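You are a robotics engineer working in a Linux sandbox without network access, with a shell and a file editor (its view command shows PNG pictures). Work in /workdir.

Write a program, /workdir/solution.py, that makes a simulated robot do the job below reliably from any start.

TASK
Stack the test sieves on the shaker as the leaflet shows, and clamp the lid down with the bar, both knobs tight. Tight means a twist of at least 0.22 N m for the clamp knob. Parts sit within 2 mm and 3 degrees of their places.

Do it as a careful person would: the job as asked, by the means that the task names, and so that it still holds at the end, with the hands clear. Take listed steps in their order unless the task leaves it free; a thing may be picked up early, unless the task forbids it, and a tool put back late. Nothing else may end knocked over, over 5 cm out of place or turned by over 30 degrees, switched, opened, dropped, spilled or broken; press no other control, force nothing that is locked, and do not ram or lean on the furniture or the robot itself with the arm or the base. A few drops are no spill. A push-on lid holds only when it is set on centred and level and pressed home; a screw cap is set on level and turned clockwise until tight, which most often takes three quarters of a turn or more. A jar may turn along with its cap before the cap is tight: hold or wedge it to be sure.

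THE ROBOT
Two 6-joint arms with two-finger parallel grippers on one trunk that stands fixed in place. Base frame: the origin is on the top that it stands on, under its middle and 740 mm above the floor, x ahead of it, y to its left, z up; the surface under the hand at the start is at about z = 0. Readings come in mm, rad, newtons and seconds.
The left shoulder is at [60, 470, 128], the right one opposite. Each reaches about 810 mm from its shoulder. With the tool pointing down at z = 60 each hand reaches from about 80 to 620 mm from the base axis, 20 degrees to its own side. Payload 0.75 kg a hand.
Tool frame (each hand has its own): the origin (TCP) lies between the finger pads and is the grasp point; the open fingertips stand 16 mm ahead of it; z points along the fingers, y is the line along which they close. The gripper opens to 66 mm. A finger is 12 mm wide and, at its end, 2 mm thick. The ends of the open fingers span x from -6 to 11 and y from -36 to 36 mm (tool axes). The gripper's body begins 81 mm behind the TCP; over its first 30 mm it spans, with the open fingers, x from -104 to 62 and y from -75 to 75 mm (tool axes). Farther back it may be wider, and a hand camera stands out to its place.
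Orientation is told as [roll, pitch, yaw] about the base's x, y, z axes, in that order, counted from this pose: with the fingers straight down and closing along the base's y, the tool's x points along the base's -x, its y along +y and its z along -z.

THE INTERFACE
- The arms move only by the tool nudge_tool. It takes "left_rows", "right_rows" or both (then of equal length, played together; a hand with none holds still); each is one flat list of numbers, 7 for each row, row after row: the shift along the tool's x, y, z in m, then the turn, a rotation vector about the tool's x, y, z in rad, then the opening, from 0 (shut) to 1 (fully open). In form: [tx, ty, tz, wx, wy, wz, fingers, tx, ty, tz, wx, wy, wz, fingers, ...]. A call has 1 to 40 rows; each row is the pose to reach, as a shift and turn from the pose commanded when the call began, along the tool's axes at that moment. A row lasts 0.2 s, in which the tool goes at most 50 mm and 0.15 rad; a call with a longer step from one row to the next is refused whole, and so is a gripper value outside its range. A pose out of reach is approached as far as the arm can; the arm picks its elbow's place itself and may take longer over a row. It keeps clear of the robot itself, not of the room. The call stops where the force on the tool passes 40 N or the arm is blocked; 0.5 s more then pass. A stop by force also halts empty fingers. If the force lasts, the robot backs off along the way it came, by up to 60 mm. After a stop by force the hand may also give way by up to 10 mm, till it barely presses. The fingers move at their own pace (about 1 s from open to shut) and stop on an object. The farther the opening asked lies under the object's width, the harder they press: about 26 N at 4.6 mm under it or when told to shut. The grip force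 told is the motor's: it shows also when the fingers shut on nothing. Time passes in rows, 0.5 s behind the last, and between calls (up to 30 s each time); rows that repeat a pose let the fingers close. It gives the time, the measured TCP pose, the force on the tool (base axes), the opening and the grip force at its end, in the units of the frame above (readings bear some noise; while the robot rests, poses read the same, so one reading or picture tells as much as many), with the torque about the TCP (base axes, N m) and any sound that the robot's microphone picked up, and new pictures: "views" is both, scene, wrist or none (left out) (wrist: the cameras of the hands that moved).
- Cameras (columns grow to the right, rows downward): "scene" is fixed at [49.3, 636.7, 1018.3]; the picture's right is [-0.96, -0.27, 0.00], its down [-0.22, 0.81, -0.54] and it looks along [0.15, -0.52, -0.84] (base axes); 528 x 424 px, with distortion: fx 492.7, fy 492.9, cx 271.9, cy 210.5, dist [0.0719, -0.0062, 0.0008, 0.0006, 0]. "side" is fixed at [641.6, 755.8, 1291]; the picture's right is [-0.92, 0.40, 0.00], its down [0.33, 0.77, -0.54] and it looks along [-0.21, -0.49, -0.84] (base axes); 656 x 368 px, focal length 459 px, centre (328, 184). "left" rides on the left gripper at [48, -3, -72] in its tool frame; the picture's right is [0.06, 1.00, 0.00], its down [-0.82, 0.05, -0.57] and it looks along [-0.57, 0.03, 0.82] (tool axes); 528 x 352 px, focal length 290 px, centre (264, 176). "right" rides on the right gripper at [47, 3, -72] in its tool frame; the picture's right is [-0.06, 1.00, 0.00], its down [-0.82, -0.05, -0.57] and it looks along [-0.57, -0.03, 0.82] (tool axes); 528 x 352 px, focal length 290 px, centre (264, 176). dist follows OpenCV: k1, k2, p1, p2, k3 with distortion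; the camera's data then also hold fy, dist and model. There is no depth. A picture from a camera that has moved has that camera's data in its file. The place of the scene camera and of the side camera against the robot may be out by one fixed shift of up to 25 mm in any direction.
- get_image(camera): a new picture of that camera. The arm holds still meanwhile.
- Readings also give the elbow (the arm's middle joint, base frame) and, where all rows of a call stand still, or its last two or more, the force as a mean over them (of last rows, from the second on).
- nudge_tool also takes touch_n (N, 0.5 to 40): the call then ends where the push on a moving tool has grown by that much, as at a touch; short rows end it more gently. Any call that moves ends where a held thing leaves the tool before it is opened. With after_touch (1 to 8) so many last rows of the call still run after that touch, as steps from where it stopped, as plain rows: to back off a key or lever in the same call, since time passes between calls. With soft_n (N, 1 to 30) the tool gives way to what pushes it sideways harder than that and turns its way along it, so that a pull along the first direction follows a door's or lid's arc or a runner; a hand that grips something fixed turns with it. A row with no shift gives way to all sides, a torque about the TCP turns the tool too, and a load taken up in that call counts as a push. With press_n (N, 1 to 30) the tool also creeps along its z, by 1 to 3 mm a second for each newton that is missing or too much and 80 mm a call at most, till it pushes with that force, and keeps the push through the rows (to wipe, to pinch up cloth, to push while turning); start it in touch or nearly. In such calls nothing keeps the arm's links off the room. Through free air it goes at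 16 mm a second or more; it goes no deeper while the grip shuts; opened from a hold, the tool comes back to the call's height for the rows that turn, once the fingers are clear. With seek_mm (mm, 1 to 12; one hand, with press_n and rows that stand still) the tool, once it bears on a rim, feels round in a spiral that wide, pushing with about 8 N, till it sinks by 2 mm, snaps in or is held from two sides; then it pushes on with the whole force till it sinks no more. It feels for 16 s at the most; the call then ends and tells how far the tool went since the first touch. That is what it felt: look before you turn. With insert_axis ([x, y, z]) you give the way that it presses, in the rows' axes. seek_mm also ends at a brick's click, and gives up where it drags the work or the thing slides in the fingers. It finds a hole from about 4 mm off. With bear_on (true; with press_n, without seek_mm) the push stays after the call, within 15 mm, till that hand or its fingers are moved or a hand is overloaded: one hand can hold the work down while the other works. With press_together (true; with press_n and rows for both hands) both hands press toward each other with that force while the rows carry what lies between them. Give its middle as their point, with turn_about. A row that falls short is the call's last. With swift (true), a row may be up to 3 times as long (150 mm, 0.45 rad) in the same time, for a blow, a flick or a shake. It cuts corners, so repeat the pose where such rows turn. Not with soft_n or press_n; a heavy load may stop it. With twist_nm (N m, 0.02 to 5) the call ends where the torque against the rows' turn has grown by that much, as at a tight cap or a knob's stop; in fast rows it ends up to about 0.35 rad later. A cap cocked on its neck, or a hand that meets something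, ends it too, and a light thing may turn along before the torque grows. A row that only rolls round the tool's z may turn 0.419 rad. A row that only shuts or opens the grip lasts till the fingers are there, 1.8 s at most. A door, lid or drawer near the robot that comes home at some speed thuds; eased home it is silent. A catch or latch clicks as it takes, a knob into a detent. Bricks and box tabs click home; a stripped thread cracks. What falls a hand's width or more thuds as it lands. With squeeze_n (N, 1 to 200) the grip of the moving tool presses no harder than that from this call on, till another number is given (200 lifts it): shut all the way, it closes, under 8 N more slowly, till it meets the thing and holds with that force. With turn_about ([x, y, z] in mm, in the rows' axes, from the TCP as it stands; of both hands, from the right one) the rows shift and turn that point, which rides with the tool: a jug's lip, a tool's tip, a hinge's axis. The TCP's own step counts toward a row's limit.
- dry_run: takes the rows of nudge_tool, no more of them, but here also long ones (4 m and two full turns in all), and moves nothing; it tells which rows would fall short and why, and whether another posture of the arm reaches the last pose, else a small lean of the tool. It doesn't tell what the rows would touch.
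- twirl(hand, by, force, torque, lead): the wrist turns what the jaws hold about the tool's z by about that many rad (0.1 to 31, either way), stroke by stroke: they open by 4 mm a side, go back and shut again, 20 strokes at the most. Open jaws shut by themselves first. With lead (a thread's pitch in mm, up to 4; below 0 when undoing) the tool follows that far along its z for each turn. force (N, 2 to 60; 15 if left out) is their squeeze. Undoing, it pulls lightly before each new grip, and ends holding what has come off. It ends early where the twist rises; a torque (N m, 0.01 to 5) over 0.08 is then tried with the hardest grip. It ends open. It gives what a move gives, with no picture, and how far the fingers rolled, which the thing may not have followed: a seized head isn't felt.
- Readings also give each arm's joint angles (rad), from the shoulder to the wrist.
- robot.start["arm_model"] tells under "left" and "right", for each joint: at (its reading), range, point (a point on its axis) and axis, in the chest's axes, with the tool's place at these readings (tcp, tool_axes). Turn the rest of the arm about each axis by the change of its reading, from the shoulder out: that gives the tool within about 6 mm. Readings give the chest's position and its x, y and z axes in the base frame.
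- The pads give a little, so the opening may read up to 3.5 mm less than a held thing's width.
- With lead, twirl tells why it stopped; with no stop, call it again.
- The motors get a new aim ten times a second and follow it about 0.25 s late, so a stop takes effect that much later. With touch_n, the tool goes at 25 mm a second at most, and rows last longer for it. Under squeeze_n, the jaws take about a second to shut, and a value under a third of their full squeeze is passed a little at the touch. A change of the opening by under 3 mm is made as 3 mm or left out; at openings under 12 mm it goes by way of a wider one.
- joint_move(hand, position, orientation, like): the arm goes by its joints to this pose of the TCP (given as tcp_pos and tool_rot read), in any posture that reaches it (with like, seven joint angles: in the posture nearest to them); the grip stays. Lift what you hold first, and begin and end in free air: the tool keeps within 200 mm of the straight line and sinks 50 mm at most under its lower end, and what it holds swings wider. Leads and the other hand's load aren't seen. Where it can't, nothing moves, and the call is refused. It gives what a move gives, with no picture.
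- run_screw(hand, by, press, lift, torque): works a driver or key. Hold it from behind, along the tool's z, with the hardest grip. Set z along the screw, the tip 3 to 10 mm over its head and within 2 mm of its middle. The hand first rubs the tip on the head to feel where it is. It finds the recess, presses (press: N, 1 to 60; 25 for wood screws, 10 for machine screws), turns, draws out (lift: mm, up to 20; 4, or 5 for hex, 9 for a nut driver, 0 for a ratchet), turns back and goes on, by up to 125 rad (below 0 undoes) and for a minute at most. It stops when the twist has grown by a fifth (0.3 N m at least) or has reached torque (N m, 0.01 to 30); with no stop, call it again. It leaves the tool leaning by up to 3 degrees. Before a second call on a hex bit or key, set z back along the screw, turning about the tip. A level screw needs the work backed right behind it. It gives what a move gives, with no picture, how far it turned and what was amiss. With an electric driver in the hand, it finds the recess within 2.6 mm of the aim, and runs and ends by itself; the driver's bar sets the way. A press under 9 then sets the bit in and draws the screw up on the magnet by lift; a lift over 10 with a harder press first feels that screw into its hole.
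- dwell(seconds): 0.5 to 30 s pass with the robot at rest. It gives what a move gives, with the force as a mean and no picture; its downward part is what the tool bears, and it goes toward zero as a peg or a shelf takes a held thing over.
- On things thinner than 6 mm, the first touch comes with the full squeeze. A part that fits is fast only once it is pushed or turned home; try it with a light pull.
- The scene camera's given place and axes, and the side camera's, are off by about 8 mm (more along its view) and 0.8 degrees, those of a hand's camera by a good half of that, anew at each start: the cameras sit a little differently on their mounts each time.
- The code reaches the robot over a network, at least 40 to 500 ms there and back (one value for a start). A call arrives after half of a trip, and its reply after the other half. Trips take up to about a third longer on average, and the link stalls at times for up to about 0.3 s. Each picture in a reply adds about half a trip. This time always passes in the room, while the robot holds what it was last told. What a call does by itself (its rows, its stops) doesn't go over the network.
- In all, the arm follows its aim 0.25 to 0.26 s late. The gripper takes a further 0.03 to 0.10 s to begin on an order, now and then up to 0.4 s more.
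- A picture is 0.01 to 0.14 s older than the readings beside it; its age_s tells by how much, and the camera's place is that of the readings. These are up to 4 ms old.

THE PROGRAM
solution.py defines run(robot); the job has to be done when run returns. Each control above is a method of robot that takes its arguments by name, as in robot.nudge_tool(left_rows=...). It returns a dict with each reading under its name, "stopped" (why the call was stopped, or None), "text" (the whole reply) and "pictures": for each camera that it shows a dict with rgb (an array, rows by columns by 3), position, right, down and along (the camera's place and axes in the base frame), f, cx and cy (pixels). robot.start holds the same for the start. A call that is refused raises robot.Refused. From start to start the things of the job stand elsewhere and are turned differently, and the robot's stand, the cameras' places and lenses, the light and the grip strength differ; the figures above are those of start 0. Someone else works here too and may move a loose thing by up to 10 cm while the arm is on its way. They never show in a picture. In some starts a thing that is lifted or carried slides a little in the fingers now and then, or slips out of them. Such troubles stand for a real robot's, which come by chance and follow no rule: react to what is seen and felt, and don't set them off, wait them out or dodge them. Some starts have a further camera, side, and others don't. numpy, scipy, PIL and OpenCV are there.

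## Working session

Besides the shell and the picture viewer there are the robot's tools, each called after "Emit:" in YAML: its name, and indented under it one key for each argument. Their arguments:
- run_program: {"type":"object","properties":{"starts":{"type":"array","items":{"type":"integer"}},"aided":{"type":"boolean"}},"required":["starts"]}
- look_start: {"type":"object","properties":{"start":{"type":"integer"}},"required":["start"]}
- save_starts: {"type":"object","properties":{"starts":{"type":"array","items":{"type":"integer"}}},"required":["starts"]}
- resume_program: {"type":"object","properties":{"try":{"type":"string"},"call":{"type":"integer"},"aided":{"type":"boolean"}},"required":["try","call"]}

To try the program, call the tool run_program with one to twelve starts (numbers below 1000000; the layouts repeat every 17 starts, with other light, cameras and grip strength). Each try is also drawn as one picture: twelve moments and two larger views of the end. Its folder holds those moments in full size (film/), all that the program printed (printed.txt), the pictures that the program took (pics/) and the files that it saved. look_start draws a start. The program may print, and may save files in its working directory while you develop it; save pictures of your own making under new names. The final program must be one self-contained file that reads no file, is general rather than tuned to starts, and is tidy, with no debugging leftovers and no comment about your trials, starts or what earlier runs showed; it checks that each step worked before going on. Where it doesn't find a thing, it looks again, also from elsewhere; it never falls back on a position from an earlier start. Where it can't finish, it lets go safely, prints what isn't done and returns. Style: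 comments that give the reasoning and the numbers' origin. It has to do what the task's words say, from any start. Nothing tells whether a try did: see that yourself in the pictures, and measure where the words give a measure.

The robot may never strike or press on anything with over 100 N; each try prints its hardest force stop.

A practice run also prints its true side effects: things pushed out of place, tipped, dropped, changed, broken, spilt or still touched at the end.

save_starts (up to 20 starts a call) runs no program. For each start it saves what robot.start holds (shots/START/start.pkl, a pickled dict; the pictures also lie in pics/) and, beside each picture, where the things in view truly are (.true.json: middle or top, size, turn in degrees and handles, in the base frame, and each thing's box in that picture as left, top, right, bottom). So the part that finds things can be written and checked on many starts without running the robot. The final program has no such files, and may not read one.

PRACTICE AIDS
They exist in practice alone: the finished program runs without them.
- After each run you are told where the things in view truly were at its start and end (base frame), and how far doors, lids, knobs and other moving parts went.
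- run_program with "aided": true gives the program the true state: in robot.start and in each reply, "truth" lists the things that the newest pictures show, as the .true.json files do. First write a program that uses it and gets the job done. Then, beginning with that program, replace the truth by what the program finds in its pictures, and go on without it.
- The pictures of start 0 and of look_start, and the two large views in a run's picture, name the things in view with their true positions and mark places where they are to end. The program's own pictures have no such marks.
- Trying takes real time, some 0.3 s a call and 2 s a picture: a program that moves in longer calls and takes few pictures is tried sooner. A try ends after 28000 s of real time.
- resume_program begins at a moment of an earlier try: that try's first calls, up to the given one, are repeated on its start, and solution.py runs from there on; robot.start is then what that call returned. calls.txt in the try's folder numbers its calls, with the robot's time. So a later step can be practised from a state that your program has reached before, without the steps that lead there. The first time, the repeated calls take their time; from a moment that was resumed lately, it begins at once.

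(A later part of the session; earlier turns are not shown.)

```bash
cd /workdir; cat src/f_parts.py
```

```text
# ---------------------------------------------------------------- the parts
# Sizes (mm) are from fits to close hand-camera pictures.  A part's frame lies under its middle, z up.

class Overhead:
    """A picture's tones as seen from straight above, for things about 16 mm over a level."""

    CELL = 2.0

    def __init__(self, view, level=0.0):
        self.view, eye = view, view.camera.p
        reach = min(420, 1.3 * (eye[2] - level))
        middle = eye + np.clip(view.on_plane(view.centre, level) - eye, -0.35 * reach, 0.35 * reach)
        self.grid = flat_grid(middle, reach, self.CELL, level + 16)
        self.uv = view.pixels(self.grid)
        # Seen flatter than 35 degrees, things smear too much for flat templates.
        self.seen = (view.sees(self.uv) & (unit(eye - self.grid)[..., 2] > 0.57)).astype(np.float32)

    def ring(self, tone, inner, outer, least=0.7, unseen=0.0):
        """The mean of a tone over a ring (mm) round each cell, where at least so much of the ring is seen."""
        mean = disc_mean(sample(tone, self.uv), self.seen, inner / self.CELL, outer / self.CELL, least)
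        return np.nan_to_num(mean, nan=unseen)

    def poses(self, score, least):
        return [Pose(self.grid[at] - 16 * UP) for at in peaks_of(score, least, 30 / self.CELL)[:4]]


TILTS = (0, -10, 10, -20, 20, -30, 30)  # of the hand about its closing line, which leaves the pads upright
TIP_CORNERS = np.array([[-3.5, 0, 16], [8.0, 0, 16]])
PAD_MIDDLE = np.array([2.8, 0, 9.0])  # of the part of the pads that touches


def pinches(place, yaw=0.0, touch=PAD_MIDDLE):
    """Hand poses at each tilt with a point of the pads over a place and the fingertips' lowest corner at its height."""
    R = hand_axes(yaw, np.radians(TILTS))
    return Pose(place - np.c_[(R @ touch)[:, :2], (R @ TIP_CORNERS.T)[:, 2].min(1)], R)


def radius_at(height, eye, points):
    """How far from a part's axis the rays from the eye to the points cross a height."""
    return np.linalg.norm((eye + (points - eye) * (height - eye[2]) / (points[:, 2:] - eye[2]))[:, :2], axis=1)


class Part:
    """A loose part.  Its pose is None while it isn't known where it lies."""

    radius = height = 0.0
    thickness = 0.0  # between the pads
    engagement = 0.0  # how far it drops over or into what it is set on
    seated_within = 4.0  # mm of its place's height: half of what it would stand too high otherwise
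    best_tilt = 0  # of the hand that holds it
    turns = np.radians(np.arange(0, 360, 10))  # about its own z, after which it is as before
    lies_at, spread = 0.0, np.array([15, 15, 1.5, 0.006, 0.006, 1e-4])  # its height on the bench; that pose's doubt
    # What a fit has to reach: the share of its edges found, the agreement of its faces, the bare bench round it.
    # Each lies between what the part itself gives and what the leaflet's drawings or other parts give.
    proof = (0.0, 0.0, 0.0)

    def __init__(self, name):
        self.name, self.pose, self.placed = name, None, False
        self.last_seen, self.askew = None, False  # askew: it has fallen or is cocked, and may lie anyhow
        self.strictness = 1.0  # the part of the proof that is asked for
        self.cramped = False  # it lies hard by something, or at the end of an arm's reach

    def lose(self, last_seen, askew=False):
        self.pose, self.placed, self.last_seen, self.askew = None, False, last_seen, askew or self.askew

    @property
    def opening(self):
        """How far the pads open for it; at the least, what the hand's place is unsure by, twice on either side."""
        return self.thickness + (9 if self.cramped else 20)

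    def likeness(self, view):
        return None

    def fit(self, view, guess, spread, within, starts=(None,)):
        """Its best pose in the picture, looked for within so many mm of the guess, or of each of other starts."""
        pixel = np.linalg.norm(guess.p - view.camera.p) / view.f
        reach = np.clip(within / pixel, 3, 24)
        reaches, likeness = np.geomspace(reach, 2, 3 + int(reach / 4)), self.likeness(view)
        # Small features show where a pixel is under 0.6 mm.  The guess decides, so all starts are scored alike.
        shape = partial(self.edges, near=bool(pixel < 0.6))
        return best_of(fit_shape(view, shape, guess, spread, reaches, likeness, start) for start in starts)

    def fit_askew(self, view, guess, tilt):
        """Its pose about a guess, where it may be off its level, and tipped any way by about tilt (rad)."""
        spread = np.r_[self.spread[:2], 40 * tilt, tilt, tilt, self.spread[5]]
        tipped = [guess.moved(tilt * np.r_[20 * out + 30 * UP, along]) for _, along, out in zip(*circle(1, 0, 6))]
        return best_of(self.fit(view, guess, spread, within, [guess] + tipped) for within in (2.5, 6))

    def fit_lying(self, view, guess):
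        """Its pose about a guess: on the bench or, if it may be askew and that fits clearly better, tipped."""
        # Heights from afar are vague, so they are not carried over.
        lying = Pose(guess.p * [1, 1, 0] + self.lies_at * UP, turn(2, guess.yaw()))
        starts = [guess] + [lying.shifted(by * UP) for by in {-self.lies_at, self.lies_at}]
        flat = best_of(self.fit(view, lying, self.spread, within, starts) for within in (3, 9))
        tipped = self.askew and self.fit_askew(view, guess, 0.15)
        fit = tipped if tipped and tipped.score > 1.15 * flat.score else flat
        if fit.pose.p[2] < -3:  # deeper under the bench than the calibration errs: it is nearer on that line of sight
            fit.pose = Pose(view.on_plane(view.pixels(fit.pose.p), -3), fit.pose.R)
        return fit

    def fits_in(self, view, levels):
        """Its poses wherever the picture shows something like it: on the bench or, if it fell, at any of the levels."""
        levels = [level for level in levels if level < view.camera.p[2] - 80 and self.askew]
        guesses = [guess for level in {0, *levels} for guess in self.candidates(view.overhead(level))]
        # On the shaker it has no bare bench round it to stand out from, so its last place counts as a guess too.
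        return [self.fit_lying(view, guess) for guess in guesses + [self.last_seen] * self.askew]

    def agreement(self, view, pose):
        """How well (0 to 1) the worst of its faces in view shows the tone that it would have at this pose."""
        shown = (view.mean_at(tone, pose(points), None) for points, tone in self.faces(view))
        return min((value for value in shown if value is not None), default=0.0)

    def bench_round(self, view, pose):
        """The share of bare bench just outside its outline."""
        edges = self.edges(pose.inverse()(view.camera.p[None])[0], near=False)
        return view.mean_at(view.tones.bare, pose(edges.points + 9 * edges.out)[:edges.first_run])

    def proven(self, view, fit, new=False):
        """Whether the fit shows this part.  Less will do where it is expected; elsewhere it also has to stand free."""
        say('     ', self.name, fit.pose.p, 'lean', fit.pose.lean(), 'share', fit.share, 'iv', fit.in_view, 'ag', self.agreement(view, fit.pose), 'br', self.bench_round(view, fit.pose), 'new' * new) if VERBOSE else 0  #DBG
        in_view, share, agreement, bench = (self.strictness * np.array([0.75, *self.proof]) if new else
                                            (0.4, 0.8 * self.proof[0], 0.7 * self.proof[1], -1))
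        return (fit.in_view > in_view and fit.share > share and self.agreement(view, fit.pose) > agreement
                and (self.askew or self.bench_round(view, fit.pose) > bench))

    def pinched(self, hold):
        """Where the closing pads push it, from this pose in the tool's frame."""
        return hold.shifted([0, -hold(np.array([[0, 0, self.height - 5]]))[0, 1], 0])

    def footprint(self):
        return np.vstack([circle(share * self.radius, 0, 12)[0] for share in (0.4, 0.85)])

    def balls(self):
        """Balls (x, y, z, radius) that fill it."""
        return np.c_[circle(self.radius - 12, self.height / 2, 10)[0], np.full(10, self.height / 2)]

    def solids(self):
        axis = self.pose.R[:, 2]
        middle = self.pose.p + axis * self.height / 2
        flat, aslant = abs(axis[2]), np.hypot(*axis[:2])
        return [Prism(middle, middle[2] + flat * self.height / 2 + aslant * self.radius, self.radius + aslant * 3)]


class Dish(Part):
    """The pan or a sieve: a 20 mm wall on a tapered skirt that drops into the one below."""

    radius, inner, height, thickness, engagement = 40.2, 38.1, 27.0, 2.5, 7.0
    floor_radius, floor = 34.0, 8.6
    pinch_radius = 38.6  # a little inside the wall's middle, for the inner pad bridges its curve
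    seated_within = 2.2  # resting on the rim below, a dish is 4 mm too high and leans by 6 degrees or more
    best_tilt = 20  # with the camera raised by this, the whole rim is in the picture

    def inside(self, eye, radius, height, cue, count):
        """As much of a circle down inside it as shows over the rim and past the ledge round the floor."""
        points, along, out = circle(radius, height, count)
        shows = radius_at(self.height, eye, points) < self.inner - 1.5
        shows &= (height >= self.floor) | (radius_at(self.floor, eye, points) < self.floor_radius - 1)
        return points[shows], along[shows], -out[shows], cue

    def grasps(self):
        # It is wider than the hand opens, so its wall is pinched, with the tips 4 mm over the mesh.
        return joined([pinches(np.array([0, side * self.pinch_radius, 14.0])) for side in (-1, 1)])

    def pinched(self, hold):
        x, y, _ = hold(np.array([[0, 0, self.height - 6]]))[0]
        return hold.shifted([PAD_MIDDLE[0] - x, np.sign(y) * self.pinch_radius - y, 0])


class Pan(Dish):
    proof = (0.78, 0.65, 0.5)

    def edges(self, eye, near):
        # Its polished outside mirrors the bench, so only the rim shows and, from close by, the floor.
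        return Edges((*circle(self.radius, self.height, 96), ANY), (*circle(self.inner, self.height, 60 * near), ANY),
                     self.inside(eye, self.floor_radius, self.floor, ANY, 60 * near))

    def faces(self, view):
        # Its rim tells it from a sieve, and its middle from the lid, whose knob may look pale under a lamp.
        pale = view.tones.pale
        tones = {7: pale * (1 - 0.7 * view.tones.black), 20: pale, 30: pale, 37: pale}
        return [(circle(radius, self.height, 24)[0], tone) for radius, tone in tones.items()]

    def candidates(self, overhead):
        tones = overhead.view.tones
        score = (overhead.ring(tones.pale, 0, 34) - 2 * overhead.ring(tones.dark, 0, 18)
                 - overhead.ring(1 - tones.bare, 48, 58, 0.4, 1))
        return overhead.poses(score, 0.35)


class Sieve(Dish):
    proof = (0.33, 0.42, 0.3)

    def __init__(self, name, hue, saturation):
        super().__init__(name + " sieve")
        self.hue, self.saturation = hue, saturation

    def likeness(self, view):
        return view.tones.hued(self.hue, self.saturation)

    def edges(self, eye, near):
        # Where the glossy outside faces the eye, it shows now the paint and now the bench: leave that out.
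        points, along, out = circle(self.radius, self.height, 96)
        away = out @ eye < self.radius + 0.05 * eye[2]
        lip = circle(self.inner, self.height, 96)
        behind = radius_at(self.floor, eye, lip[0])
        over_mesh, over_wall = behind < self.floor_radius - 1, behind > self.inner + 2
        # From close by, the mesh's edge shows, the corner behind the ledge, and through the mesh the skirt's foot.
        within = (self.floor_radius, self.floor, COLOUR), (37.1, 10, ANY), (33.6, 0.3, ANY)
        return Edges((points[away], along[away], out[away], COLOUR),
                     (lip[0][over_mesh], lip[1][over_mesh], -lip[2][over_mesh], COLOUR),
                     (*(each[over_wall][::2] for each in lip), DARK),
                     *(self.inside(eye, *each, 60 * near) for each in within))

    def faces(self, view):
        paint = self.likeness(view)
        # From afar the rim is a pixel wide and blurred: take the best of the pixels about it.
        return [(circle(38.7, self.height, 36)[0], cv2.dilate(paint, np.ones((3, 3), np.uint8))),
                (circle(12, 17, 12)[0], 1 - paint)]

    def candidates(self, overhead):
        paint = self.likeness(overhead.view)
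        rim, within, outside = (overhead.ring(paint, *ring) for ring in ((35, 42, 0.55), (0, 20, 0.3), (56, 62, 0.3)))
        return overhead.poses(rim - within - outside, 0.22)


class Lid(Part):
    radius, height, thickness, engagement, disc_top = 40.0, 26.0, 24.0, 7.0, 10.0
    seated_within, proof = Dish.seated_within, (0.7, 0.65, 0.6)

    def grasps(self):
        return pinches((self.disc_top + 3) * UP)

    def edges(self, eye, near):
        points, along, out, cue = drum_outline(eye, self.radius, 8.5, 9.5, ANY, 96)
        clear = ~behind_column(eye, points, (0, 0), self.thickness / 2 + 1, self.height + 1)
        return Edges((points[clear], along[clear], out[clear], cue),
                     drum_outline(eye, self.thickness / 2, self.disc_top, self.height, DARK, 36))

    def faces(self, view):
        return [(circle(32, self.disc_top, 24)[0], view.tones.pale), (circle(7, self.height, 12)[0], view.tones.black)]

    def candidates(self, overhead):
        tones = overhead.view.tones
        score = (np.minimum(overhead.ring(tones.pale, 20, 34), overhead.ring(tones.black, 0, 10))
                 - overhead.ring(1 - tones.bare, 48, 58, 0.4, 1))
        return overhead.poses(score, 0.3)


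class Knob(Part):
    radius, height, thickness, boss, bore = 17.8, 20.0, 36.0, 6.0, 4.2
    engagement = 4.0  # it drops 1 mm only, but is kept higher: a brush against the stud cocks it in the fingers
    proof = (0.76, 0.5, 0.6)
    turned = 0.0  # rad that the hand has given it since it was set on its stud

    def grasps(self):
        return pinches((self.boss + 1) * UP, touch=PAD_MIDDLE * UP)  # on the wrist's axis, to be turned by it

    def edges(self, eye, near):
        # From close by its bore shows, which still places it where its outline is lost against the black bar.
        return Edges(drum_outline(eye, self.radius, self.boss, self.height, DARK, 60),
                     (*circle(self.bore, self.height, 36 * near), ANY))

    def faces(self, view):
        return [(circle(radius, self.height, 16)[0], view.tones.black) for radius in (8, 14)]

    def candidates(self, overhead):
        tones = overhead.view.tones
        score = (np.minimum(overhead.ring(tones.black, 0, 16), overhead.ring(tones.bare, 26, 34, 0.5))
                 - overhead.ring(tones.black, 24, 30, 0.5))
        return overhead.poses(score, 0.45)


class Bar(Part):
    """It lies along its own y, as it does on the posts."""

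    half, height, hole = (15.0, 95.0), 12.0, 5.0
    radius, thickness, engagement = half[0], 2 * half[0], STUD_TOP - POST_SHOULDER
    turns = np.array([0, np.pi])
    lies_at, spread = 7.0, np.array([15, 15, 7, 0.06, 0.06, 0.1])  # it may lie on its rest, or lean on it
    proof = (0.8, 0.4, 0.3)

    def grasps(self):
        # Off the bench its height is less sure, but there is room for the fingertips to go deeper.
        depth = 2.5 if self.pose.p[2] < 4 else 0.5
        return joined([pinches(np.array([0, y, depth]), np.pi / 2) for y in ((0, -30, 30) if self.cramped else (0,))])

    def edges(self, eye, near):
        runs = []
        for axis, count in ((0, 48), (1, 14)):
            for side in (-1, 1):
                out, along = side * np.eye(3)[axis], np.eye(3)[1 - axis]
                line = out * self.half[axis] + np.linspace(-0.95, 0.95, count)[:, None] * along * self.half[1 - axis]
                runs.append((line + (0 if out @ eye > self.half[axis] else self.height) * UP, along, out, BLACK))
        holes = [(*circle(self.hole, self.height, 16 * near, (0, y)), ANY) for y in (-POST_Y, POST_Y)]
        return Edges(*runs, *holes)

    def faces(self, view):
        dark, green = view.tones.dark, view.tones.green
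        on, off = np.maximum(dark, 0.6 * (1 - green)), 1 - dark * (1 - green)  # under a lamp it is pale, but not green
        # Lines across it, just inside and outside its ends, show whether it has been pushed lengthwise.
        lines = [((x, -88), (x, 88), on) for x in (-9, 9)]
        lines += [((-9, side * y), (9, side * y), tone) for side in (-1, 1) for y, tone in ((89, on), (112, off))]
        return [(np.linspace([*first, self.height], [*last, self.height], 30), tone) for first, last, tone in lines]

    def candidates(self, overhead):
        dark, seen = sample(overhead.view.tones.dark, overhead.uv)[::2, ::2].copy(), overhead.seen[::2, ::2].copy()
        x, y = np.meshgrid(*[np.arange(-112, 113, 2 * overhead.CELL)] * 2, indexing="ij")
        yaws, scores = np.radians(np.arange(0, 180, 6)), []
        for yaw in yaws:
            across, along = np.abs(np.cos(yaw) * x + np.sin(yaw) * y), np.abs(np.cos(yaw) * y - np.sin(yaw) * x)
            on, beside, beyond = (masked_mean(dark, seen, kernel, least) for kernel, least in (
                ((across < 13) & (along < 93), 0.7), ((np.abs(across - 30) < 6) & (along < 93), 0.4),
                ((across < 13) & (np.abs(along - 106) < 6), 0.25)))
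            scores.append(np.nan_to_num(on - beside - 0.3 * beyond))
        return [Pose(overhead.grid[::2, ::2][at] - 10 * UP, turn(2, yaws[np.argmax(scores, 0)[at]]))
                for at in peaks_of(np.max(scores, 0), 0.6, 12)[:3]]

    def footprint(self):
        return np.array([[x, y, 0] for x in (-12, 12) for y in np.linspace(-90, 90, 13)])

    def balls(self):
        return np.array([[x, y, 6, 8] for x in (-8, 8) for y in np.linspace(-88, 88, 11)])

    def solids(self):
        ends = self.pose(np.array([[0, side * self.half[1], self.height] for side in (-1, 1)]))[:, 2]
        return [Prism(self.pose.p, ends.max(), half=self.half, yaw=self.pose.yaw(), low=ends.min() - self.height)]


# The leaflet's order from the pan up, finest mesh first, with the hue (degrees) and
# saturation of each sieve's paint as Tones counts them.
SIEVE_PAINTS = {"purple": (-64, 0.55), "yellow": (76, 1.0), "blue": (-111, 0.8), "red": (33, 1.1),
                "green": (163, 0.55), "orange": (52, 1.1)}
VERBOSE = True  #DBG


# ---------------------------------------------------------------- the bench's map

class BenchMap:
    """Where pictures have shown bare bench, and from that, what else stands on it."""

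    def __init__(self):
        self.grid = flat_grid((0, 0), MAP_HALF, MAP_CELL, 0)
        self.bare, self.pale, self.seen = np.zeros((3,) + self.grid.shape[:2], np.float32)
        self.explained = np.zeros(self.seen.shape, bool)  # by the robot, the shaker, or a part that lies or lay there

    def shown(self, view):
        """The cells that the picture shows from well above, and their pixels."""
        eye, uv = view.camera.p, view.pixels(self.grid)
        seen = view.sees(uv) & (unit(eye - self.grid)[..., 2] > 0.55)
        for y in (-POST_Y, POST_Y):  # the polished posts mirror the bench and would pass for it
            seen[seen] = ~behind_column(eye, self.grid[seen], (0, y), POST_RADIUS + 2, STUD_TOP)
        return seen, uv

    def add(self, view):
        seen, uv = self.shown(view)
        # Seen past a tall thing from one side, a cell is bare though that thing hides it from another.
        self.bare = np.maximum(self.bare, seen * cv2.blur(sample(view.tones.bare, uv), (3, 3)))
        self.pale += seen * sample(view.tones.pale, uv)
        self.seen += seen

    def explain(self, solids, within):
        self.explained |= gaps(self.grid + 5 * UP, solids) < within

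    def leaflet(self):
        """The Tent whose front foot best parts bare bench from paper, with bare bench at its ends; or None."""
        seen = ((self.seen > 0) & ~(self.explained & (self.bare < 0.5))).astype(np.float32)
        paper = (self.pale / np.maximum(self.seen, 1) * (1 - self.bare)).astype(np.float32)
        x, y = np.meshgrid(*[np.arange(-260, 261, MAP_CELL)] * 2, indexing="ij")
        best, tent = 0.0, None
        for yaw in np.radians(np.arange(-24, 25, 2)):
            back = np.cos(yaw) * x + np.sin(yaw) * y
            along = np.abs(np.cos(yaw) * y - np.sin(yaw) * x) - Tent.half_length
            before = masked_mean(self.bare, seen, (np.abs(back + 10) < 10) & (along < 0), 0.2)
            behind = masked_mean(paper - self.bare, seen, (np.abs(back - 12) < 12) & (along < 0), 0.2)
            beside = masked_mean(self.bare, seen, (np.abs(back - 20) < 20) & (np.abs(along - 15) < 15), 0.2)
            score = np.nan_to_num(before + behind + np.nan_to_num(beside) - 1.7)
            at = np.unravel_index(score.argmax(), score.shape)
            if score[at] > best:
                best, tent = score[at], Tent(Pose(self.grid[at], turn(2, yaw)))
        say('tent', best, tent and tent.back.inverse().p, tent and np.degrees(tent.back.inverse().yaw()))  #DBG
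        return tent

    def furniture(self):
        """The leaflet, and any other unexplained thing of a jar's breadth, which is taken to be as tall as it."""
        tent = self.leaflet()
        strange = (self.seen > 0) & (self.bare < 0.5) & ~self.explained
        if tent:
            strange &= gaps(self.grid, [tent]) > 40
        # A 65 mm disc fits into a jar, but not into the bar's flat rest or the cable.
        strange = cv2.morphologyEx(strange.astype(np.uint8), cv2.MORPH_OPEN, disc(13))
        return [Patches(strange > 0, Tent.top)] + ([tent] if tent else [])
```

```bash
cd /workdir; cat src/g_cell.py
```

```text
# ---------------------------------------------------------------- getting about and finding things

SHAKER_SOLIDS = [Prism((0, 0), PLATE_Z, half=BODY_HALF), Prism((0, 0), RING_TOP, RING_OUTER),
                 Prism((0, 0), 8.0, half=(14, 138))]  # the last: the tabs that it is screwed down by
POSTS = [Prism((0, y), STUD_TOP, POST_RADIUS) for y in (-POST_Y, POST_Y)]
UNKNOWN_BENCH = layer(Tent.top + 3)  # before the survey, the tallest thing, the leaflet, may be anywhere


def combinations(*values):
    return [grid.ravel() for grid in np.meshgrid(*values)]


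def poses_facing(arm, target, distances, rolls=(0,)):
    """Hand poses from all round whose camera sees the target just over the fingertips."""
    yaw, pitch, roll, distance = combinations(np.radians(np.arange(-180, 180, 15)), np.radians(np.arange(-40, 36, 15)),
                                              np.radians(rolls), distances)
    camera = arm.camera_in_hand()
    R = hand_axes(yaw, pitch, roll)
    in_hand = camera.p + distance[:, None] * (camera.R @ unit(np.array([0, -0.2, 1])))
    return Pose(target - np.einsum("nij,nj->ni", R, in_hand), R)


def at_ease(arm, q):
    """Joint angles that leave room for corrections and keep the wrist away from its singular, straight posture."""
    return (arm.chain.slack(q) > 0.06) & (np.abs(np.nan_to_num(q[..., 3])) < 1.3) & (np.nan_to_num(q[..., 4]) > 0.35)


class Cell:
    """The two arms, and what is known about the bench."""

    def __init__(self, robot):
        self.robot = robot
        self.arms = [Arm(robot, "left"), Arm(robot, "right")]
        self.dishes = [Pan("pan")] + [Sieve(name, *paint) for name, paint in SIEVE_PAINTS.items()]
        self.lid, self.bar, self.knobs = Lid("lid"), Bar("bar"), [Knob("knob"), Knob("knob")]
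        self.parts = self.dishes + [self.lid, self.bar] + self.knobs
        self.map, self.furniture = BenchMap(), [UNKNOWN_BENCH]

    @property
    def stack_top(self):
        return max([part.pose.p[2] + part.height for part in self.dishes + [self.lid] if part.placed], default=0.0)

    def other(self, arm):
        return self.arms[arm is self.arms[0]]

    def solids(self, arm, but=()):
        """Everything that this arm has to keep clear of while the other one is parked."""
        mast, hand = arm.base().p, self.other(arm).pose_at(HOME).p
        solids = [Prism(mast, 1e3, 20), Prism(mast, 70, 48), Prism(hand, 1e3, 110, low=hand[2] - 20)]
        for each in self.arms:
            solids += [Prism(each.shoulder, 22, 105), Prism(each.shoulder, 160, 65)]
        return solids + SHAKER_SOLIDS + POSTS + self.furniture + [
            solid for part in self.parts if part.pose and part not in but for solid in part.solids()]

    def travel(self, arm, q, pace=ROW_MM):
        """Take the arm to these joint angles round whatever is in the way."""
        load = None
        if arm.held:
            load = arm.held.balls()
            load[:, :3] = arm.hold(load[:, :3])
        # Parts get moved about by others, so all of the bench counts as covered with them.
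        solids = [solid for solid in self.solids(arm) if solid.top > Dish.height + 3] + [layer(Dish.height)]
        way = next(filter(None, (find_route(arm, q, solids, load, margin) for margin in (18, 14, 10, 6))), None)
        trouble = next(filter(None, (arm.swing(each, pace) for each in way)), None) if way else "there is no free way"
        if trouble:
            arm.shunned.append(q)
            raise Setback("the %s arm was held up: %s" % (arm.name, trouble))

    def look_from(self, arm, q):
        """A picture from these joint angles or, if the arm is held up, from wherever it has got to."""
        try:
            self.travel(arm, q)
        except Setback as setback:
            print(setback)
            say('SETBACK', setback)  #DBG
        return arm.look()

    def park(self, arm):
        if np.abs(arm.q - HOME)[:5].max() > 0.1:
            self.travel(arm, np.r_[HOME[:5], np.clip(arm.q[5], -1.5, 1.5)])

    def take_turn(self, arm):
        """Only one arm is out over the bench at a time."""
        self.park(self.other(arm))

    # -- the shaker, and with it the arms' calibration

    def first_sight(self, arm):
        """Look across the middle of the bench, from one place after another, until the shaker shows."""
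        side = arm.chain.sign
        arm.calibration[BASE][:2] = (-330, 0)  # for now, the middle of what both arms reach
        for x, y, yaw, pitch in ((230, -170, 1.0, -0.17), (330, -220, 1.57, -0.1), (180, -260, 0.7, -0.1),
                                 (200, -100, 0.6, -0.2), (420, -200, 2.1, -0.1), (200, -60, 1.2, -0.3)):
            view = self.look_from(arm, arm.chain.inverse(Pose([x, y * side, 325], hand_axes(yaw * side, pitch))))
            fit = find_shaker(view, 320, np.radians(np.arange(-90, 90, 10)))
            if fit:
                arm.sightings.append(Sighting(view, fit))
                level = Pose(fit.pose.p * [1, 1, 0], turn(2, fit.pose.yaw()))
                arm.calibration[BASE] = (level.inverse() @ arm.base()).minus(Pose())
                recalibrate(arm)
                return
        raise Failure("the %s hand's camera doesn't find the shaker" % arm.name)

    def calibrate(self, arm, count):
        """Sight the shaker count more times, each from the posture most unlike those before."""
        poses = poses_facing(arm, 90 * UP, (190, 240, 290, 340), (-20, 0, 20))
        tried = [sighting.view.q for sighting in arm.sightings]
        wanted = len(tried) + count
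        room = 20 if UNKNOWN_BENCH in self.furniture else 40  # over the tallest thing, there is little reach to spare
        for _ in range(2 * count + 2):
            q = arm.angles_for(poses)
            q = q[at_ease(arm, q)]
            q = q[arm_clearance(arm, q, self.solids(arm) + [layer(Dish.height)], arm.width) > room]
            if len(arm.sightings) >= wanted or not len(q):
                break
            # The wrist's last joint has the widest range and says least about the rest.
            tried.append(q[np.linalg.norm((q[:, None] - tried) * [2, 2, 1.5, 1, 1.5, 0.5], axis=-1).min(1).argmax()])
            view = self.look_from(arm, tried[-1])
            fit = find_shaker(view, 80, (0, -0.1, 0.1))
            say(arm.name, len(q), tried[-1], fit and tw(fit.pose.minus(Pose())))  #DBG
            if fit:
                arm.sightings.append(Sighting(view, fit))
                recalibrate(arm)
        if len(arm.sightings) < wanted - 1:
            raise Failure("too few sightings of the shaker to calibrate the %s arm" % arm.name)
        recalibrate(arm, 3)
        say(arm.name, 'cal', np.degrees(arm.calibration[ZERO]), arm.calibration[6:9], np.degrees(arm.calibration[9:12]), arm.calibration[12:15], np.degrees(arm.calibration[15:]))  #DBG
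        note('cal', name=arm.name, c=arm.calibration.copy())  #DBG

    # -- the parts on the bench

    def work_area(self):
        """Spots on the bench, 25 mm apart, that lie ahead of the robot and in reach of an arm."""
        spots = flat_grid((0, 0), 800, 25, 0).reshape(-1, 3)
        x, y, _ = self.arms[0].base().inverse()(spots).T
        out = np.min([np.linalg.norm((spots - arm.shoulder)[:, :2], axis=1) for arm in self.arms], 0)
        return spots[(out > 150) & (out < 660) & (x > 20) & (x < 620) & (np.abs(y) < 660)]

    def sweep(self, arm, spots, weights):
        """Yield pictures from above, each from the posture that shows most of the spots' weight, and lower that."""
        waist, out, roll, pitch = combinations(np.arange(-0.5, 1.3, 0.2), (190, 290, 390, 470),
                                               np.radians(np.arange(-135, 181, 45)), np.radians([0, 17, 34]))
        way = arm.chain.sign * waist
        place = arm.chain.shoulder * [1, 1, 0] + np.c_[out * np.cos(way), out * np.sin(way), np.full(len(out), 330)]
        self.take_turn(arm)
        q = arm.chain.inverse(Pose(place, hand_axes(way + roll, pitch)))
        q = q[at_ease(arm, q)]
        q = q[arm_clearance(arm, q, self.solids(arm), FULL_OPENING) > 20]
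        view, shows = arm.sightings[0].view, []
        # A spot counts only with a sieve's breadth of free picture round it, and seen from above.
        roomy = cv2.erode(view.free, disc(45))
        for camera in arm.pose_at(q) @ arm.camera_in_hand():
            uv = np.clip(np.rint(view.pixels(spots, camera)).astype(int), 0, np.array(roomy.shape[::-1]) - 1)
            shows.append((roomy[uv[:, 1], uv[:, 0]] > 0) & (unit(camera.p - spots)[:, 2] > 0.75)
                         & ~behind_column(camera.p, spots, (0, 0), 90, max(self.stack_top, 60))
                         & ~behind_column(camera.p, spots, arm.shoulder[:2], 100, 400))
        shows = np.array(shows)
        while True:
            # Of postures that show about as much, take the nearest.
            best = (shows @ weights * (1 - 0.02 * np.abs(q - arm.q).max(1))).argmax()
            self.take_turn(arm)
            if arm.opening < FULL_OPENING:
                arm.grip(FULL_OPENING)
            weights[shows[best]] *= 0.1
            yield self.look_from(arm, q[best])

    def notice(self, view, wanted=None):
        """Bring what is known of the loose parts up to date with a picture.  Returns those that it shows."""
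        shown = []
        for part in self.parts:
            if part.placed or part is view.arm.held:
                continue
            if part.pose:
                fit = part.fit_lying(view, part.pose)
                if part.proven(view, fit):
                    # A glimpse of an edge, or a poor fit in passing, says less than what is known already.
                    if fit.in_view > 0.5 and (part is wanted or fit.share > part.proof[0]):
                        part.pose = fit.pose
                    shown.append(part)
                    continue
                if view.mean_at(view.tones.bare, part.pose(part.footprint())) > 0.75:
                    say('   gone', part.name)  #DBG
                    part.lose(part.pose)
                elif fit.in_view < 0.6:
                    continue
            others = [solid for solid in self.solids(view.arm, but=[part])
                      if not isinstance(solid, Patches) and solid is not UNKNOWN_BENCH]
            # A fallen part may lie on the shaker, on the stack or against another part, but not inside them.
            fits = [fit for fit in part.fits_in(view, (PLATE_Z, self.stack_top)) if part.proven(view, fit, new=True)
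                    and gaps(fit.pose(np.array([[0, 0, 12]])), others) > (0 if part.askew else part.radius - 12)]
            if fits:
                part.pose = max(fits, key=lambda fit: fit.share).pose
                say('   found', part.name, part.pose.p, part.pose.lean())  #DBG
                shown.append(part)
        self.map.add(view)
        self.map.explain([solid for part in shown for solid in part.solids()], 40)
        return shown

    def survey(self):
        """Calibrate both arms on the shaker, and find the parts and whatever else stands on the bench."""
        for arm in self.arms:
            arm.swing(HOME)
        for arm in self.arms:
            self.take_turn(arm)
            self.first_sight(arm)
            self.calibrate(arm, 5)
            spots = self.work_area()
            own_side = arm.base().inverse()(spots)[:, 1] * arm.chain.sign < 60
            views = list(islice(self.sweep(arm, spots, own_side.astype(float)), 6))
            # Seen from up there, most of any picture is bare bench.
            arm.bench_colour = np.median([np.median(view.image[view.free > 0], 0) for view in views], 0)
            for view in views:
                self.notice(view)
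        for part in self.parts:
            if not part.pose:
                self.search(part)
        self.map.explain(SHAKER_SOLIDS, 50)
        # Next to the robot there are only its own feet and the bench's edge.
        self.map.explained |= self.arms[0].base().inverse()(self.map.grid)[..., 0] < 180
        self.furniture = self.map.furniture()
        # Now that the tall things are known, the hands can come down to where they will work.
        for arm in self.arms[::-1]:
            self.take_turn(arm)
            self.calibrate(arm, 4)

    def search(self, part):
        """Look for a part, first round where it last was, then all over the bench with both arms in turn.

        If that fails, a fair likeness will do: the hand looks at it closely before it grasps.
        """
        spots = self.work_area()
        for strictness in (1.0, 0.8):
            weights = np.ones(len(spots))
            if part.last_seen:
                weights += 300 * bell(spots - part.last_seen.p, 90)
            middle = weights @ spots / weights.sum()
            for arm in 2 * sorted(self.arms, key=lambda arm: np.linalg.norm(arm.shoulder - middle)):
                for view in islice(self.sweep(arm, spots, weights), 4):
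                    part.strictness = strictness
                    self.notice(view)
                    part.strictness = 1.0
                    if part.pose:
                        return
        raise Failure("the %s is nowhere to be seen" % part.name)
```

```bash
cd /workdir; cat src/h_hand.py
```

```text
# ---------------------------------------------------------------- picking up and setting down

HOVER = 65.0  # above a grasp: the camera shows the part and its neighbours
CLEAR = 12.0  # between the fingertips, or a held part, and what they are about to go down to
# How unsure a held part's pose is, as shifts and turns about the pads in tool axes: the pads
# fix y and the turn about x; the rest changes much only if the part slides.
HELD_FAST = np.array([0.6, 0.5, 1.0, 0.008, 0.015, 0.02])
HELD_SLID = np.array([5.0, 0.5, 6.0, 0.01, 0.2, 0.03])
STACK_LOW = 100.0
RELAY_WORTH = 0.65  # so an easy way with a stop on the bench beats only a direct one with under 2 mm to spare
STARTING_TURN = np.radians(np.arange(0, 31, 10))  # 0.3 rad is enough for a knob to take the thread
STACK_PITCH = Dish.height - Dish.engagement


def comfort(arm, hands, solids, part, lifts):
    """How well the arm can take each of the hand poses and rise from it by the lifts; under 0 where it can't.

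    The measure is mm of room; 0.01 rad to the end of a joint's range counts as one.
    """
    q = arm.angles_for(Pose(hands.p[..., None, :] + np.outer(lifts, UP), hands.R[..., None, :, :]))
    room = arm_clearance(arm, q, solids, part.opening) - 3
    # A wrist near straight would whirl about at each small correction.
    joints = 100 * np.minimum(arm.chain.slack(q) - 0.035, np.nan_to_num(q[..., 4]) / 3 - 0.08)
    for posture in arm.shunned:
        joints[np.abs(q - posture).max(-1) < 0.25] = -10
    return (np.minimum(np.minimum(room, joints), 10) + 0.01 * np.minimum(room, joints)).min(-1)


def hover_over(part):
    """How far over its grasp the hand waits for a look; up on the stack there is no reach to spare for that."""
    return 25.0 if part.pose.p[2] > STACK_LOW else 40.0 if part.cramped else HOVER


class Handler(Cell):
    """Moves single parts, and checks each move by eye."""

    def beside(self, arm, part, pose):
        """The solids that a hand holding the part at this pose could meet: not what the part itself lies on."""
        level = pose.p[2] + (part.engagement if pose.p[2] > Dish.height else 0) + 3
        return [solid for solid in self.solids(arm, but=[part]) if solid.top > level] + [layer(-20)]

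    def prospects(self, arm, part, pose, grasps, lift):
        """For each grasp, the best comfort in which the arm can hold the part at that pose, and at what turn of it."""
        hands = pose @ yawed(part.turns[:, None]) @ grasps
        scores = comfort(arm, hands, self.beside(arm, part, pose), part, (0, lift))
        if part in self.knobs and pose.p[2] > STACK_LOW:  # on its stud, there must be room to turn it on
            scores = np.min([np.roll(scores, steps, 0) for steps in range(len(STARTING_TURN))], 0)
        return scores.max(0), part.turns[scores.argmax(0)]

    def plan(self, part, goal):
        """The next move that brings a part toward its goal: the arm, its grasp in the part's frame, and where to.

        Where no arm reaches both places well with one grasp, the part stops over on the bench, once or twice.
        """
        grasps = part.grasps()
        # Any tilt but the part's best costs comfort, the more if it lowers the camera toward the part's own level.
        tilt = np.resize(TILTS, len(grasps.p))
        cost = 0.2 * np.abs(tilt - part.best_tilt) + 0.16 * np.maximum(-tilt, 0)

        def rated(first, second):
            """The worth of a move, by arm and grasp, from the comfort at its two ends; 0 if it can't be made."""
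            least = np.minimum(first, second)
            return np.where(least > 0, least + 14 - cost, 0)

        def comforts(pose, lift):
            return np.array([self.prospects(arm, part, pose, grasps, lift)[0] for arm in self.arms])

        taking, turns = zip(*(self.prospects(arm, part, part.pose, grasps, hover_over(part)) for arm in self.arms))
        setting = comforts(goal, part.engagement + CLEAR + 10)
        scores, target = rated(taking, setting), goal
        best = scores.max()  #DBG
        spots = self.free_spots(part) if scores.max() < 24 * RELAY_WORTH else []
        if spots:
            between = np.array([comforts(spot, HOVER) for spot in spots])
            onward, hops = rated(between, setting).max((1, 2)), rated(between[:, None], between).max((2, 3))
            onward = np.maximum(onward, RELAY_WORTH * np.minimum(hops, onward).max(1))
            first = rated(taking, between)
            worth = RELAY_WORTH * np.minimum(first.max((1, 2)), onward)
            if worth.max() > scores.max():
                chosen = (worth + 0.01 * first.max((1, 2))).argmax()
                scores, target = first[chosen], spots[chosen]
        if scores.max() <= 0:
            part.cramped = not part.cramped
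            if part.cramped:
                return self.plan(part, goal)
            part.lose(part.pose)  # a fresh look may place it better
            raise Setback("neither arm can bring the %s to its place" % part.name)
        side, index = np.unravel_index(scores.argmax(), scores.shape)
        say('PLAN', part.name, best, scores.max(), self.arms[side].name, 'tilt', tilt[index], 'to', target.p)  #DBG
        return self.arms[side], yawed(turns[side][index]) @ grasps[index], target

    def free_spots(self, part):
        """Poses on bare bench with room round them: those nearest to both arms, and some close before each arm."""
        spots = flat_grid((0, 0), 400, 25, 0).reshape(-1, 3)
        yaws = np.radians(np.arange(0, 180, 30)) if part is self.bar else np.zeros(1)
        poses = Pose(np.repeat(spots, len(yaws), 0), turn(2, np.tile(yaws, len(spots))))
        under = poses(part.footprint())
        bare = self.map.bare[map_index(under[..., 0]), map_index(under[..., 1])].min(1) > 0.5
        poses = poses[bare & (gaps(under + 5 * UP, self.solids(self.arms[0], but=[part])).min(1) > 25)]
        shared = np.argsort(np.max([np.linalg.norm(poses.p - arm.shoulder, axis=1) for arm in self.arms], 0))
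        own = [np.argsort(np.linalg.norm(poses.p - arm.pose_at(HOME).p * [1, 0.7, 0], axis=1)) for arm in self.arms]
        return [poses[index] for index in {*shared[:60 * len(yaws)], *np.ravel([each[:8 * len(yaws)] for each in own])}]

    def take_hold(self, arm, part, grasp):
        """Close the fingers on a part, unless it no longer lies where it did.  Returns where it lay just before."""
        self.take_turn(arm)
        arm.grip(part.opening)
        hover = hover_over(part)
        self.travel(arm, arm.angles_for((part.pose @ grasp).shifted(hover * UP)))
        over_top = part.height - (grasp.p[2] - 16) + CLEAR
        for lift, shift in ((min(over_top, hover), 20), (0, 8)):
            before = part.pose
            if part not in self.notice(arm.look(), part):
                part.lose(before)
            say('  pick', part.name, part.pose and tw(part.pose.minus(before)), part.pose and part.pose.p)  #DBG
            if not part.pose or np.linalg.norm((part.pose.p - before.p)[:2]) > shift:
                raise Setback("the %s is not where it was" % part.name)
            if comfort(arm, part.pose @ grasp, self.beside(arm, part, part.pose), part, [0]) < -3:
                raise Setback("there is no room to take the %s that way" % part.name)
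            hand = part.pose @ grasp.shifted(lift * UP)
            arm.settle(hand, within=1.0, tries=3)
            say('   at', tw(arm.pose.minus(hand)))  #DBG
        lying, hand = part.pose, arm.pose
        arm.grip(0)
        say('   width', arm.width, arm.reply[arm.name + '_grasp_force'])  #DBG
        if not arm.grips(part):
            arm.grip(part.opening)
            arm.slide(hand.shifted(hover * UP))
            part.lose(lying, askew=True)
            raise Setback("the fingers missed the %s" % part.name)
        if part is not self.bar and not part.askew:  # the bar may leave its rest behind
            self.map.bare[gaps(self.map.grid, part.solids()) < 15] = 1
        arm.held, arm.hold, part.pose, part.cramped = part, part.pinched(hand.inverse() @ lying), None, False
        return lying

    def pick(self, arm, part, grasp):
        """Take hold of a part and lift it."""
        lift = min(45, hover_over(part))
        self.take_hold(arm, part, grasp)
        down = arm.pose
        arm.slide(down.shifted(lift * UP))
        if arm.pose.p[2] < down.p[2] + 10:
            self.release(arm)
            raise Setback("the %s doesn't come up" % part.name)
        self.check_hold(arm)

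    def check_hold(self, arm):
        """Measure how the held part sits in the fingers."""
        part, view = arm.held, arm.look()
        guess = arm.pose @ arm.hold
        lever = np.eye(6)
        lever[:3, 3:] = np.cross(guess.p - arm.pose(PAD_MIDDLE[None])[0], np.eye(3))
        lever = lever @ np.kron(np.eye(2), arm.pose.R)
        fit = part.fit(view, guess, lever @ np.diag(HELD_FAST ** 2) @ lever.T, 2.5)
        # It may have slid along the pads or swung between them: try that from several starts.
        starts = [guess.moved(lever @ [x, 0, z, 0, swing, 0])
                  for x, z, swing in zip(*combinations((-4, 0, 4), (0, 6), (-0.15, 0, 0.15)))]
        loose = lever @ np.diag(HELD_SLID ** 2) @ lever.T
        slid = part.fit(view, guess, loose, 5, starts)
        scores = fit.score, slid.score  #DBG
        if slid.score > 1.2 * fit.score + 2:
            fit = slid
        say('  hold', 'SLID' * (fit is slid), np.round(scores), 'w', arm.width, tw(np.linalg.solve(lever, fit.pose.minus(guess))), 'share', fit.share)  #DBG
        note('fit', part=part.name, pose=(fit.pose.p, fit.pose.R), cam=(view.camera.p, view.camera.R), arm=arm.name, guess=(guess.p, guess.R), kind='hold')  #DBG
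        if part is self.bar and fit.share < 0.85:  # shifted lengthwise, it still shows its sides, but not its end
            shifted = best_of(part.fit(view, guess.shifted(y * guess.R[:, 1]), loose, 5) for y in range(-90, 91, 5))
            say('  shifted', tw(shifted.pose.minus(guess)), shifted.share, shifted.score)  #DBG
            if shifted.share > fit.share + 0.15:
                arm.hold = arm.pose.inverse() @ shifted.pose
                raise Setback("the bar has shifted in the fingers")
        if fit.share < 0.45:
            raise Setback("it isn't clear how the %s sits in the fingers" % part.name)
        arm.hold = arm.pose.inverse() @ fit.pose

    def best_turn(self, arm, goal):
        """The goal of the held part, turned as suits the arm best, and the comfort of that."""
        [score], [angle] = self.prospects(arm, arm.held, goal, arm.hold.inverse(), arm.held.engagement + CLEAR + 10)
        return goal @ yawed(angle), score

    def bring(self, arm, goal):
        """Carry the held part to just over a goal.  Returns the goal as turned for the arm."""
        place, score = self.best_turn(arm, goal)
        say('  bring', score, arm.angles_for(place @ arm.hold.inverse()))  #DBG
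        if score < -2:
            raise Setback("the %s can't be set down as it is held" % arm.held.name)
        self.travel(arm, arm.angles_for(place.shifted((arm.held.engagement + CLEAR) * UP) @ arm.hold.inverse()))
        return place

    def line_up(self, arm, place):
        """Hold the part just clear of what it is to be set on.  Returns the hand's pose for when it is in its place."""
        hand = place @ arm.hold.inverse()
        arm.settle(hand.shifted((arm.held.engagement + 5) * UP), within=0.5)
        miss = arm.pose.minus(hand)
        say('    over', tw(miss))  #DBG
        if max(np.hypot(*miss[:2]), np.degrees(np.linalg.norm(miss[3:]))) > 3.5:  # mm or degrees
            arm.shunned.append(arm.q)
            raise Setback("the %s can't be lined up as it is held" % arm.held.name)
        return hand

    def let_down(self, arm, hand):
        """Lower the hand to this pose.  Returns by how many mm it stays too high."""
        # Aimed a little too deep, the soft joints let a taper draw the hand to the middle.
        arm.slide(hand.shifted(-1.5 * UP), pace=3, learn=False)
        say('    down', tw(arm.pose.minus(hand)))  #DBG
        return arm.pose.p[2] - hand.p[2]

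    def nest(self, arm, place):
        """Lower the held dish or lid into the one below, trying a little aside if it lands on the rim.

        Its skirt goes in from some 2 mm off, which the joints' friction may use up on the way down.
        It is lifted between tries, for rubbing would drag the stack off centre.
        """
        asides = flat_grid((0, 0), 2.5, 0.5, 0).reshape(-1, 3)
        odds = bell(asides, 1.2)
        for attempt in range(6):
            self.check_hold(arm)
            aside = asides[odds.argmax()]
            hand = self.line_up(arm, place.shifted(aside))
            high = self.let_down(arm, hand)
            if high > 2.5:  # it may only be the shoulder that sticks
                self.let_down(arm, hand.shifted(-2 * UP))
            # On the rim it may swing in the fingers and let the hand come down all the same.
            self.check_hold(arm)
            skirt = (arm.pose @ arm.hold)(circle(Dish.floor_radius, 0, 12)[0]) - place.p
            say('    skirt', skirt.mean(0), skirt[:, 2].max())  #DBG
            if skirt[:, 2].max() < 0.7 * Dish.engagement or (attempt > 2 and high < 2):
                return self.centre(arm, hand, place)
            odds *= (1 - 0.8 * bell(asides - aside, 1.2)) * (1 - 0.8 * bell(asides - skirt.mean(0), 2))
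            arm.slide(arm.pose.shifted(CLEAR * UP), pace=4)
        raise Setback("the %s doesn't go in" % arm.held.name)

    def centre(self, arm, hand, place):
        """Draw the seated part to the middle; each joint of the stack has 0.7 mm of play, and that adds up."""
        for _ in range(3):
            off = (arm.pose @ arm.hold).p - place.p
            say('    off', off)  #DBG
            if np.hypot(*off[:2]) < 0.9 and off[2] < 3:
                break
            hand = hand.shifted(-0.8 * off * [1, 1, 0])
            self.let_down(arm, hand)

    def lay_on_posts(self, arm, place):
        """Rub the held bar over the studs' tips until its holes drop over them, and let it down.

        The holes have 1 mm of play, but the camera shows only one end, which leaves some 3 mm of doubt lengthwise.
        """
        for across in (0, 1.3, -1.3, 0):
            self.check_hold(arm)
            hand = self.line_up(arm, place.shifted([across, 0, 0]))
            for along in (0, 1.5, 3, 4.5, 2, 0, -1.5, -3, -4.5, -6):
                if self.let_down(arm, hand.shifted([0, along, Bar.engagement - 5])) < 2.5:
                    self.let_down(arm, Pose([*arm.pose.p[:2], hand.p[2]], hand.R))
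                    # With one end on a stud, it swings in the fingers and lets the hand come down all the same.
                    self.check_hold(arm)
                    ends = (arm.pose @ arm.hold)(np.array([[0, y, 0] for y in (-POST_Y, POST_Y)]))
                    say('    ends', ends[:, 2] - place.p[2])  #DBG
                    if ends[:, 2].max() < place.p[2] + 7:
                        return
                    break
            arm.slide(Pose([*arm.pose.p[:2], hand.p[2] + Bar.engagement + CLEAR], hand.R), pace=4)
        raise Setback("the bar doesn't go over the studs")

    def start_on_stud(self, arm, place):
        """Stand the held knob on a stud's tip and turn it a little, feeling about until a pull shows that it has taken.

        The thread takes within some 2 mm of the middle.  Then the soft arm gives way and the hand stays down.
        """
        for aside in np.vstack([np.zeros((2, 3)), circle(2, 0, 6)[0], circle(3.8, 0, 9)[0]]):
            self.check_hold(arm)
            self.let_down(arm, self.line_up(arm, place.shifted(aside)).shifted(-1.5 * UP))
            hands = place.shifted(aside - 3 * UP) @ yawed(-STARTING_TURN) @ arm.hold.inverse()
            if arm.follow(arm.angles_for(hands), learn=False) == "out of reach":
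                break
            down = arm.pose
            arm.slide(down.shifted(7 * UP), pace=3, learn=False)
            say('   pulled', aside, (down @ arm.hold).p - place.p, 'rise', arm.pose.p[2] - down.p[2])  #DBG
            if arm.pose.p[2] < down.p[2] + 3:
                arm.slide(down, pace=3, learn=False)
                arm.held.turned = 0.0
                return
        raise Setback("the knob doesn't take the thread")

    def release(self, arm):
        """Open the fingers and raise them clear."""
        part, part.pose = arm.held, arm.pose @ arm.hold
        arm.grip(part.opening)
        arm.held = None
        # A stretched arm goes up only so far that its elbow stays bent.
        above = arm.pose.shifted(np.outer((42, 32, 24), UP))
        arm.slide(above[np.minimum(arm.chain.slack(arm.angles_for(above)), 0.07).argmax()], pace=6)

    def inspect(self, arm, part, place):
        """Look at a part that was just let go.  True if it sits in its place; else it is noted where it is."""
        view = arm.look()
        fit = part.fit_askew(view, place, 0.08)
        seated = part.fit(view, place, [1, 1, 0.7, 0.01, 0.01, part.spread[5]], 2.5)
        say('  inspect', part.name, tw(fit.pose.minus(place)), 'share', fit.share, 'scores', fit.score, seated.score)  #DBG
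        if seated.score > 0.9 * fit.score:
            fit = seated
        note('fit', part=part.name, pose=(fit.pose.p, fit.pose.R), cam=(view.camera.p, view.camera.R), arm=arm.name, guess=(place.p, place.R), kind='inspect')  #DBG
        off = fit.pose.p - place.p
        good = fit.share > 0.45 and np.hypot(*off[:2]) < 3 and abs(off[2]) < part.seated_within and fit.pose.lean() < 3
        part.pose, part.askew = (place if good else fit.pose), not good
        if fit.share <= 0.45:
            part.lose(place)
        return good

    def put_aside(self, arm):
        """Set the held part down on the nearest bare bench, gently even if it hangs otherwise than thought."""
        part = arm.held
        spot = max(self.free_spots(part), default=None,
                   key=lambda spot: min(self.best_turn(arm, spot)[1], 5) - np.linalg.norm(spot.p - arm.pose.p) / 200)
        if spot is None:
            raise Failure("there is no room to put the %s down" % part.name)
        place = self.bring(arm, spot)
        self.let_down(arm, self.line_up(arm, place).shifted(3 * UP))
        self.release(arm)
        self.inspect(arm, part, place)

    def let_go(self, arm):
        """Put the held part aside or, failing that, lower it where it is until something bears it."""
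        try:
            self.put_aside(arm)
        except Failure as failure:
            print(failure)
        while arm.held:
            if self.let_down(arm, arm.pose.shifted(-8 * UP)) > 4:
                self.release(arm)

    def persist(self, attempt, failure):
        """Repeat an attempt, begun with empty hands each time, until it tells that it is done."""
        for arm in self.arms:
            arm.shunned = []
        for _ in range(10):
            try:
                for arm in self.arms:
                    if arm.held:
                        self.put_aside(arm)
                if attempt():
                    return
            except Setback as setback:
                print("%s; trying again" % setback)
                say('SETBACK', setback)  #DBG
        raise Failure(failure)

    def advance(self, part, goal):
        """Bring a part to its goal, or to a stop on the way there.  True if it then sits in its place."""
        if not part.pose:
            self.search(part)
        arm, grasp, target = self.plan(part, goal)
        self.pick(arm, part, grasp)
        place = self.bring(arm, target)
        if target is not goal:
            self.check_hold(arm)
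            self.let_down(arm, self.line_up(arm, place))
            self.release(arm)
            self.inspect(arm, part, place)
        elif part in self.knobs:
            self.start_on_stud(arm, place)
            self.release(arm)
            part.pose, part.placed, part.askew = place, True, False
        else:
            (self.lay_on_posts if part is self.bar else self.nest)(arm, place)
            self.release(arm)
            part.placed = self.inspect(arm, part, place)
        return part.placed

    def mount(self, part, goal):
        """Bring a part to its goal, wherever it gets to on the way."""
        self.persist(partial(self.advance, part, goal), "the %s could not be put in its place" % part.name)
```

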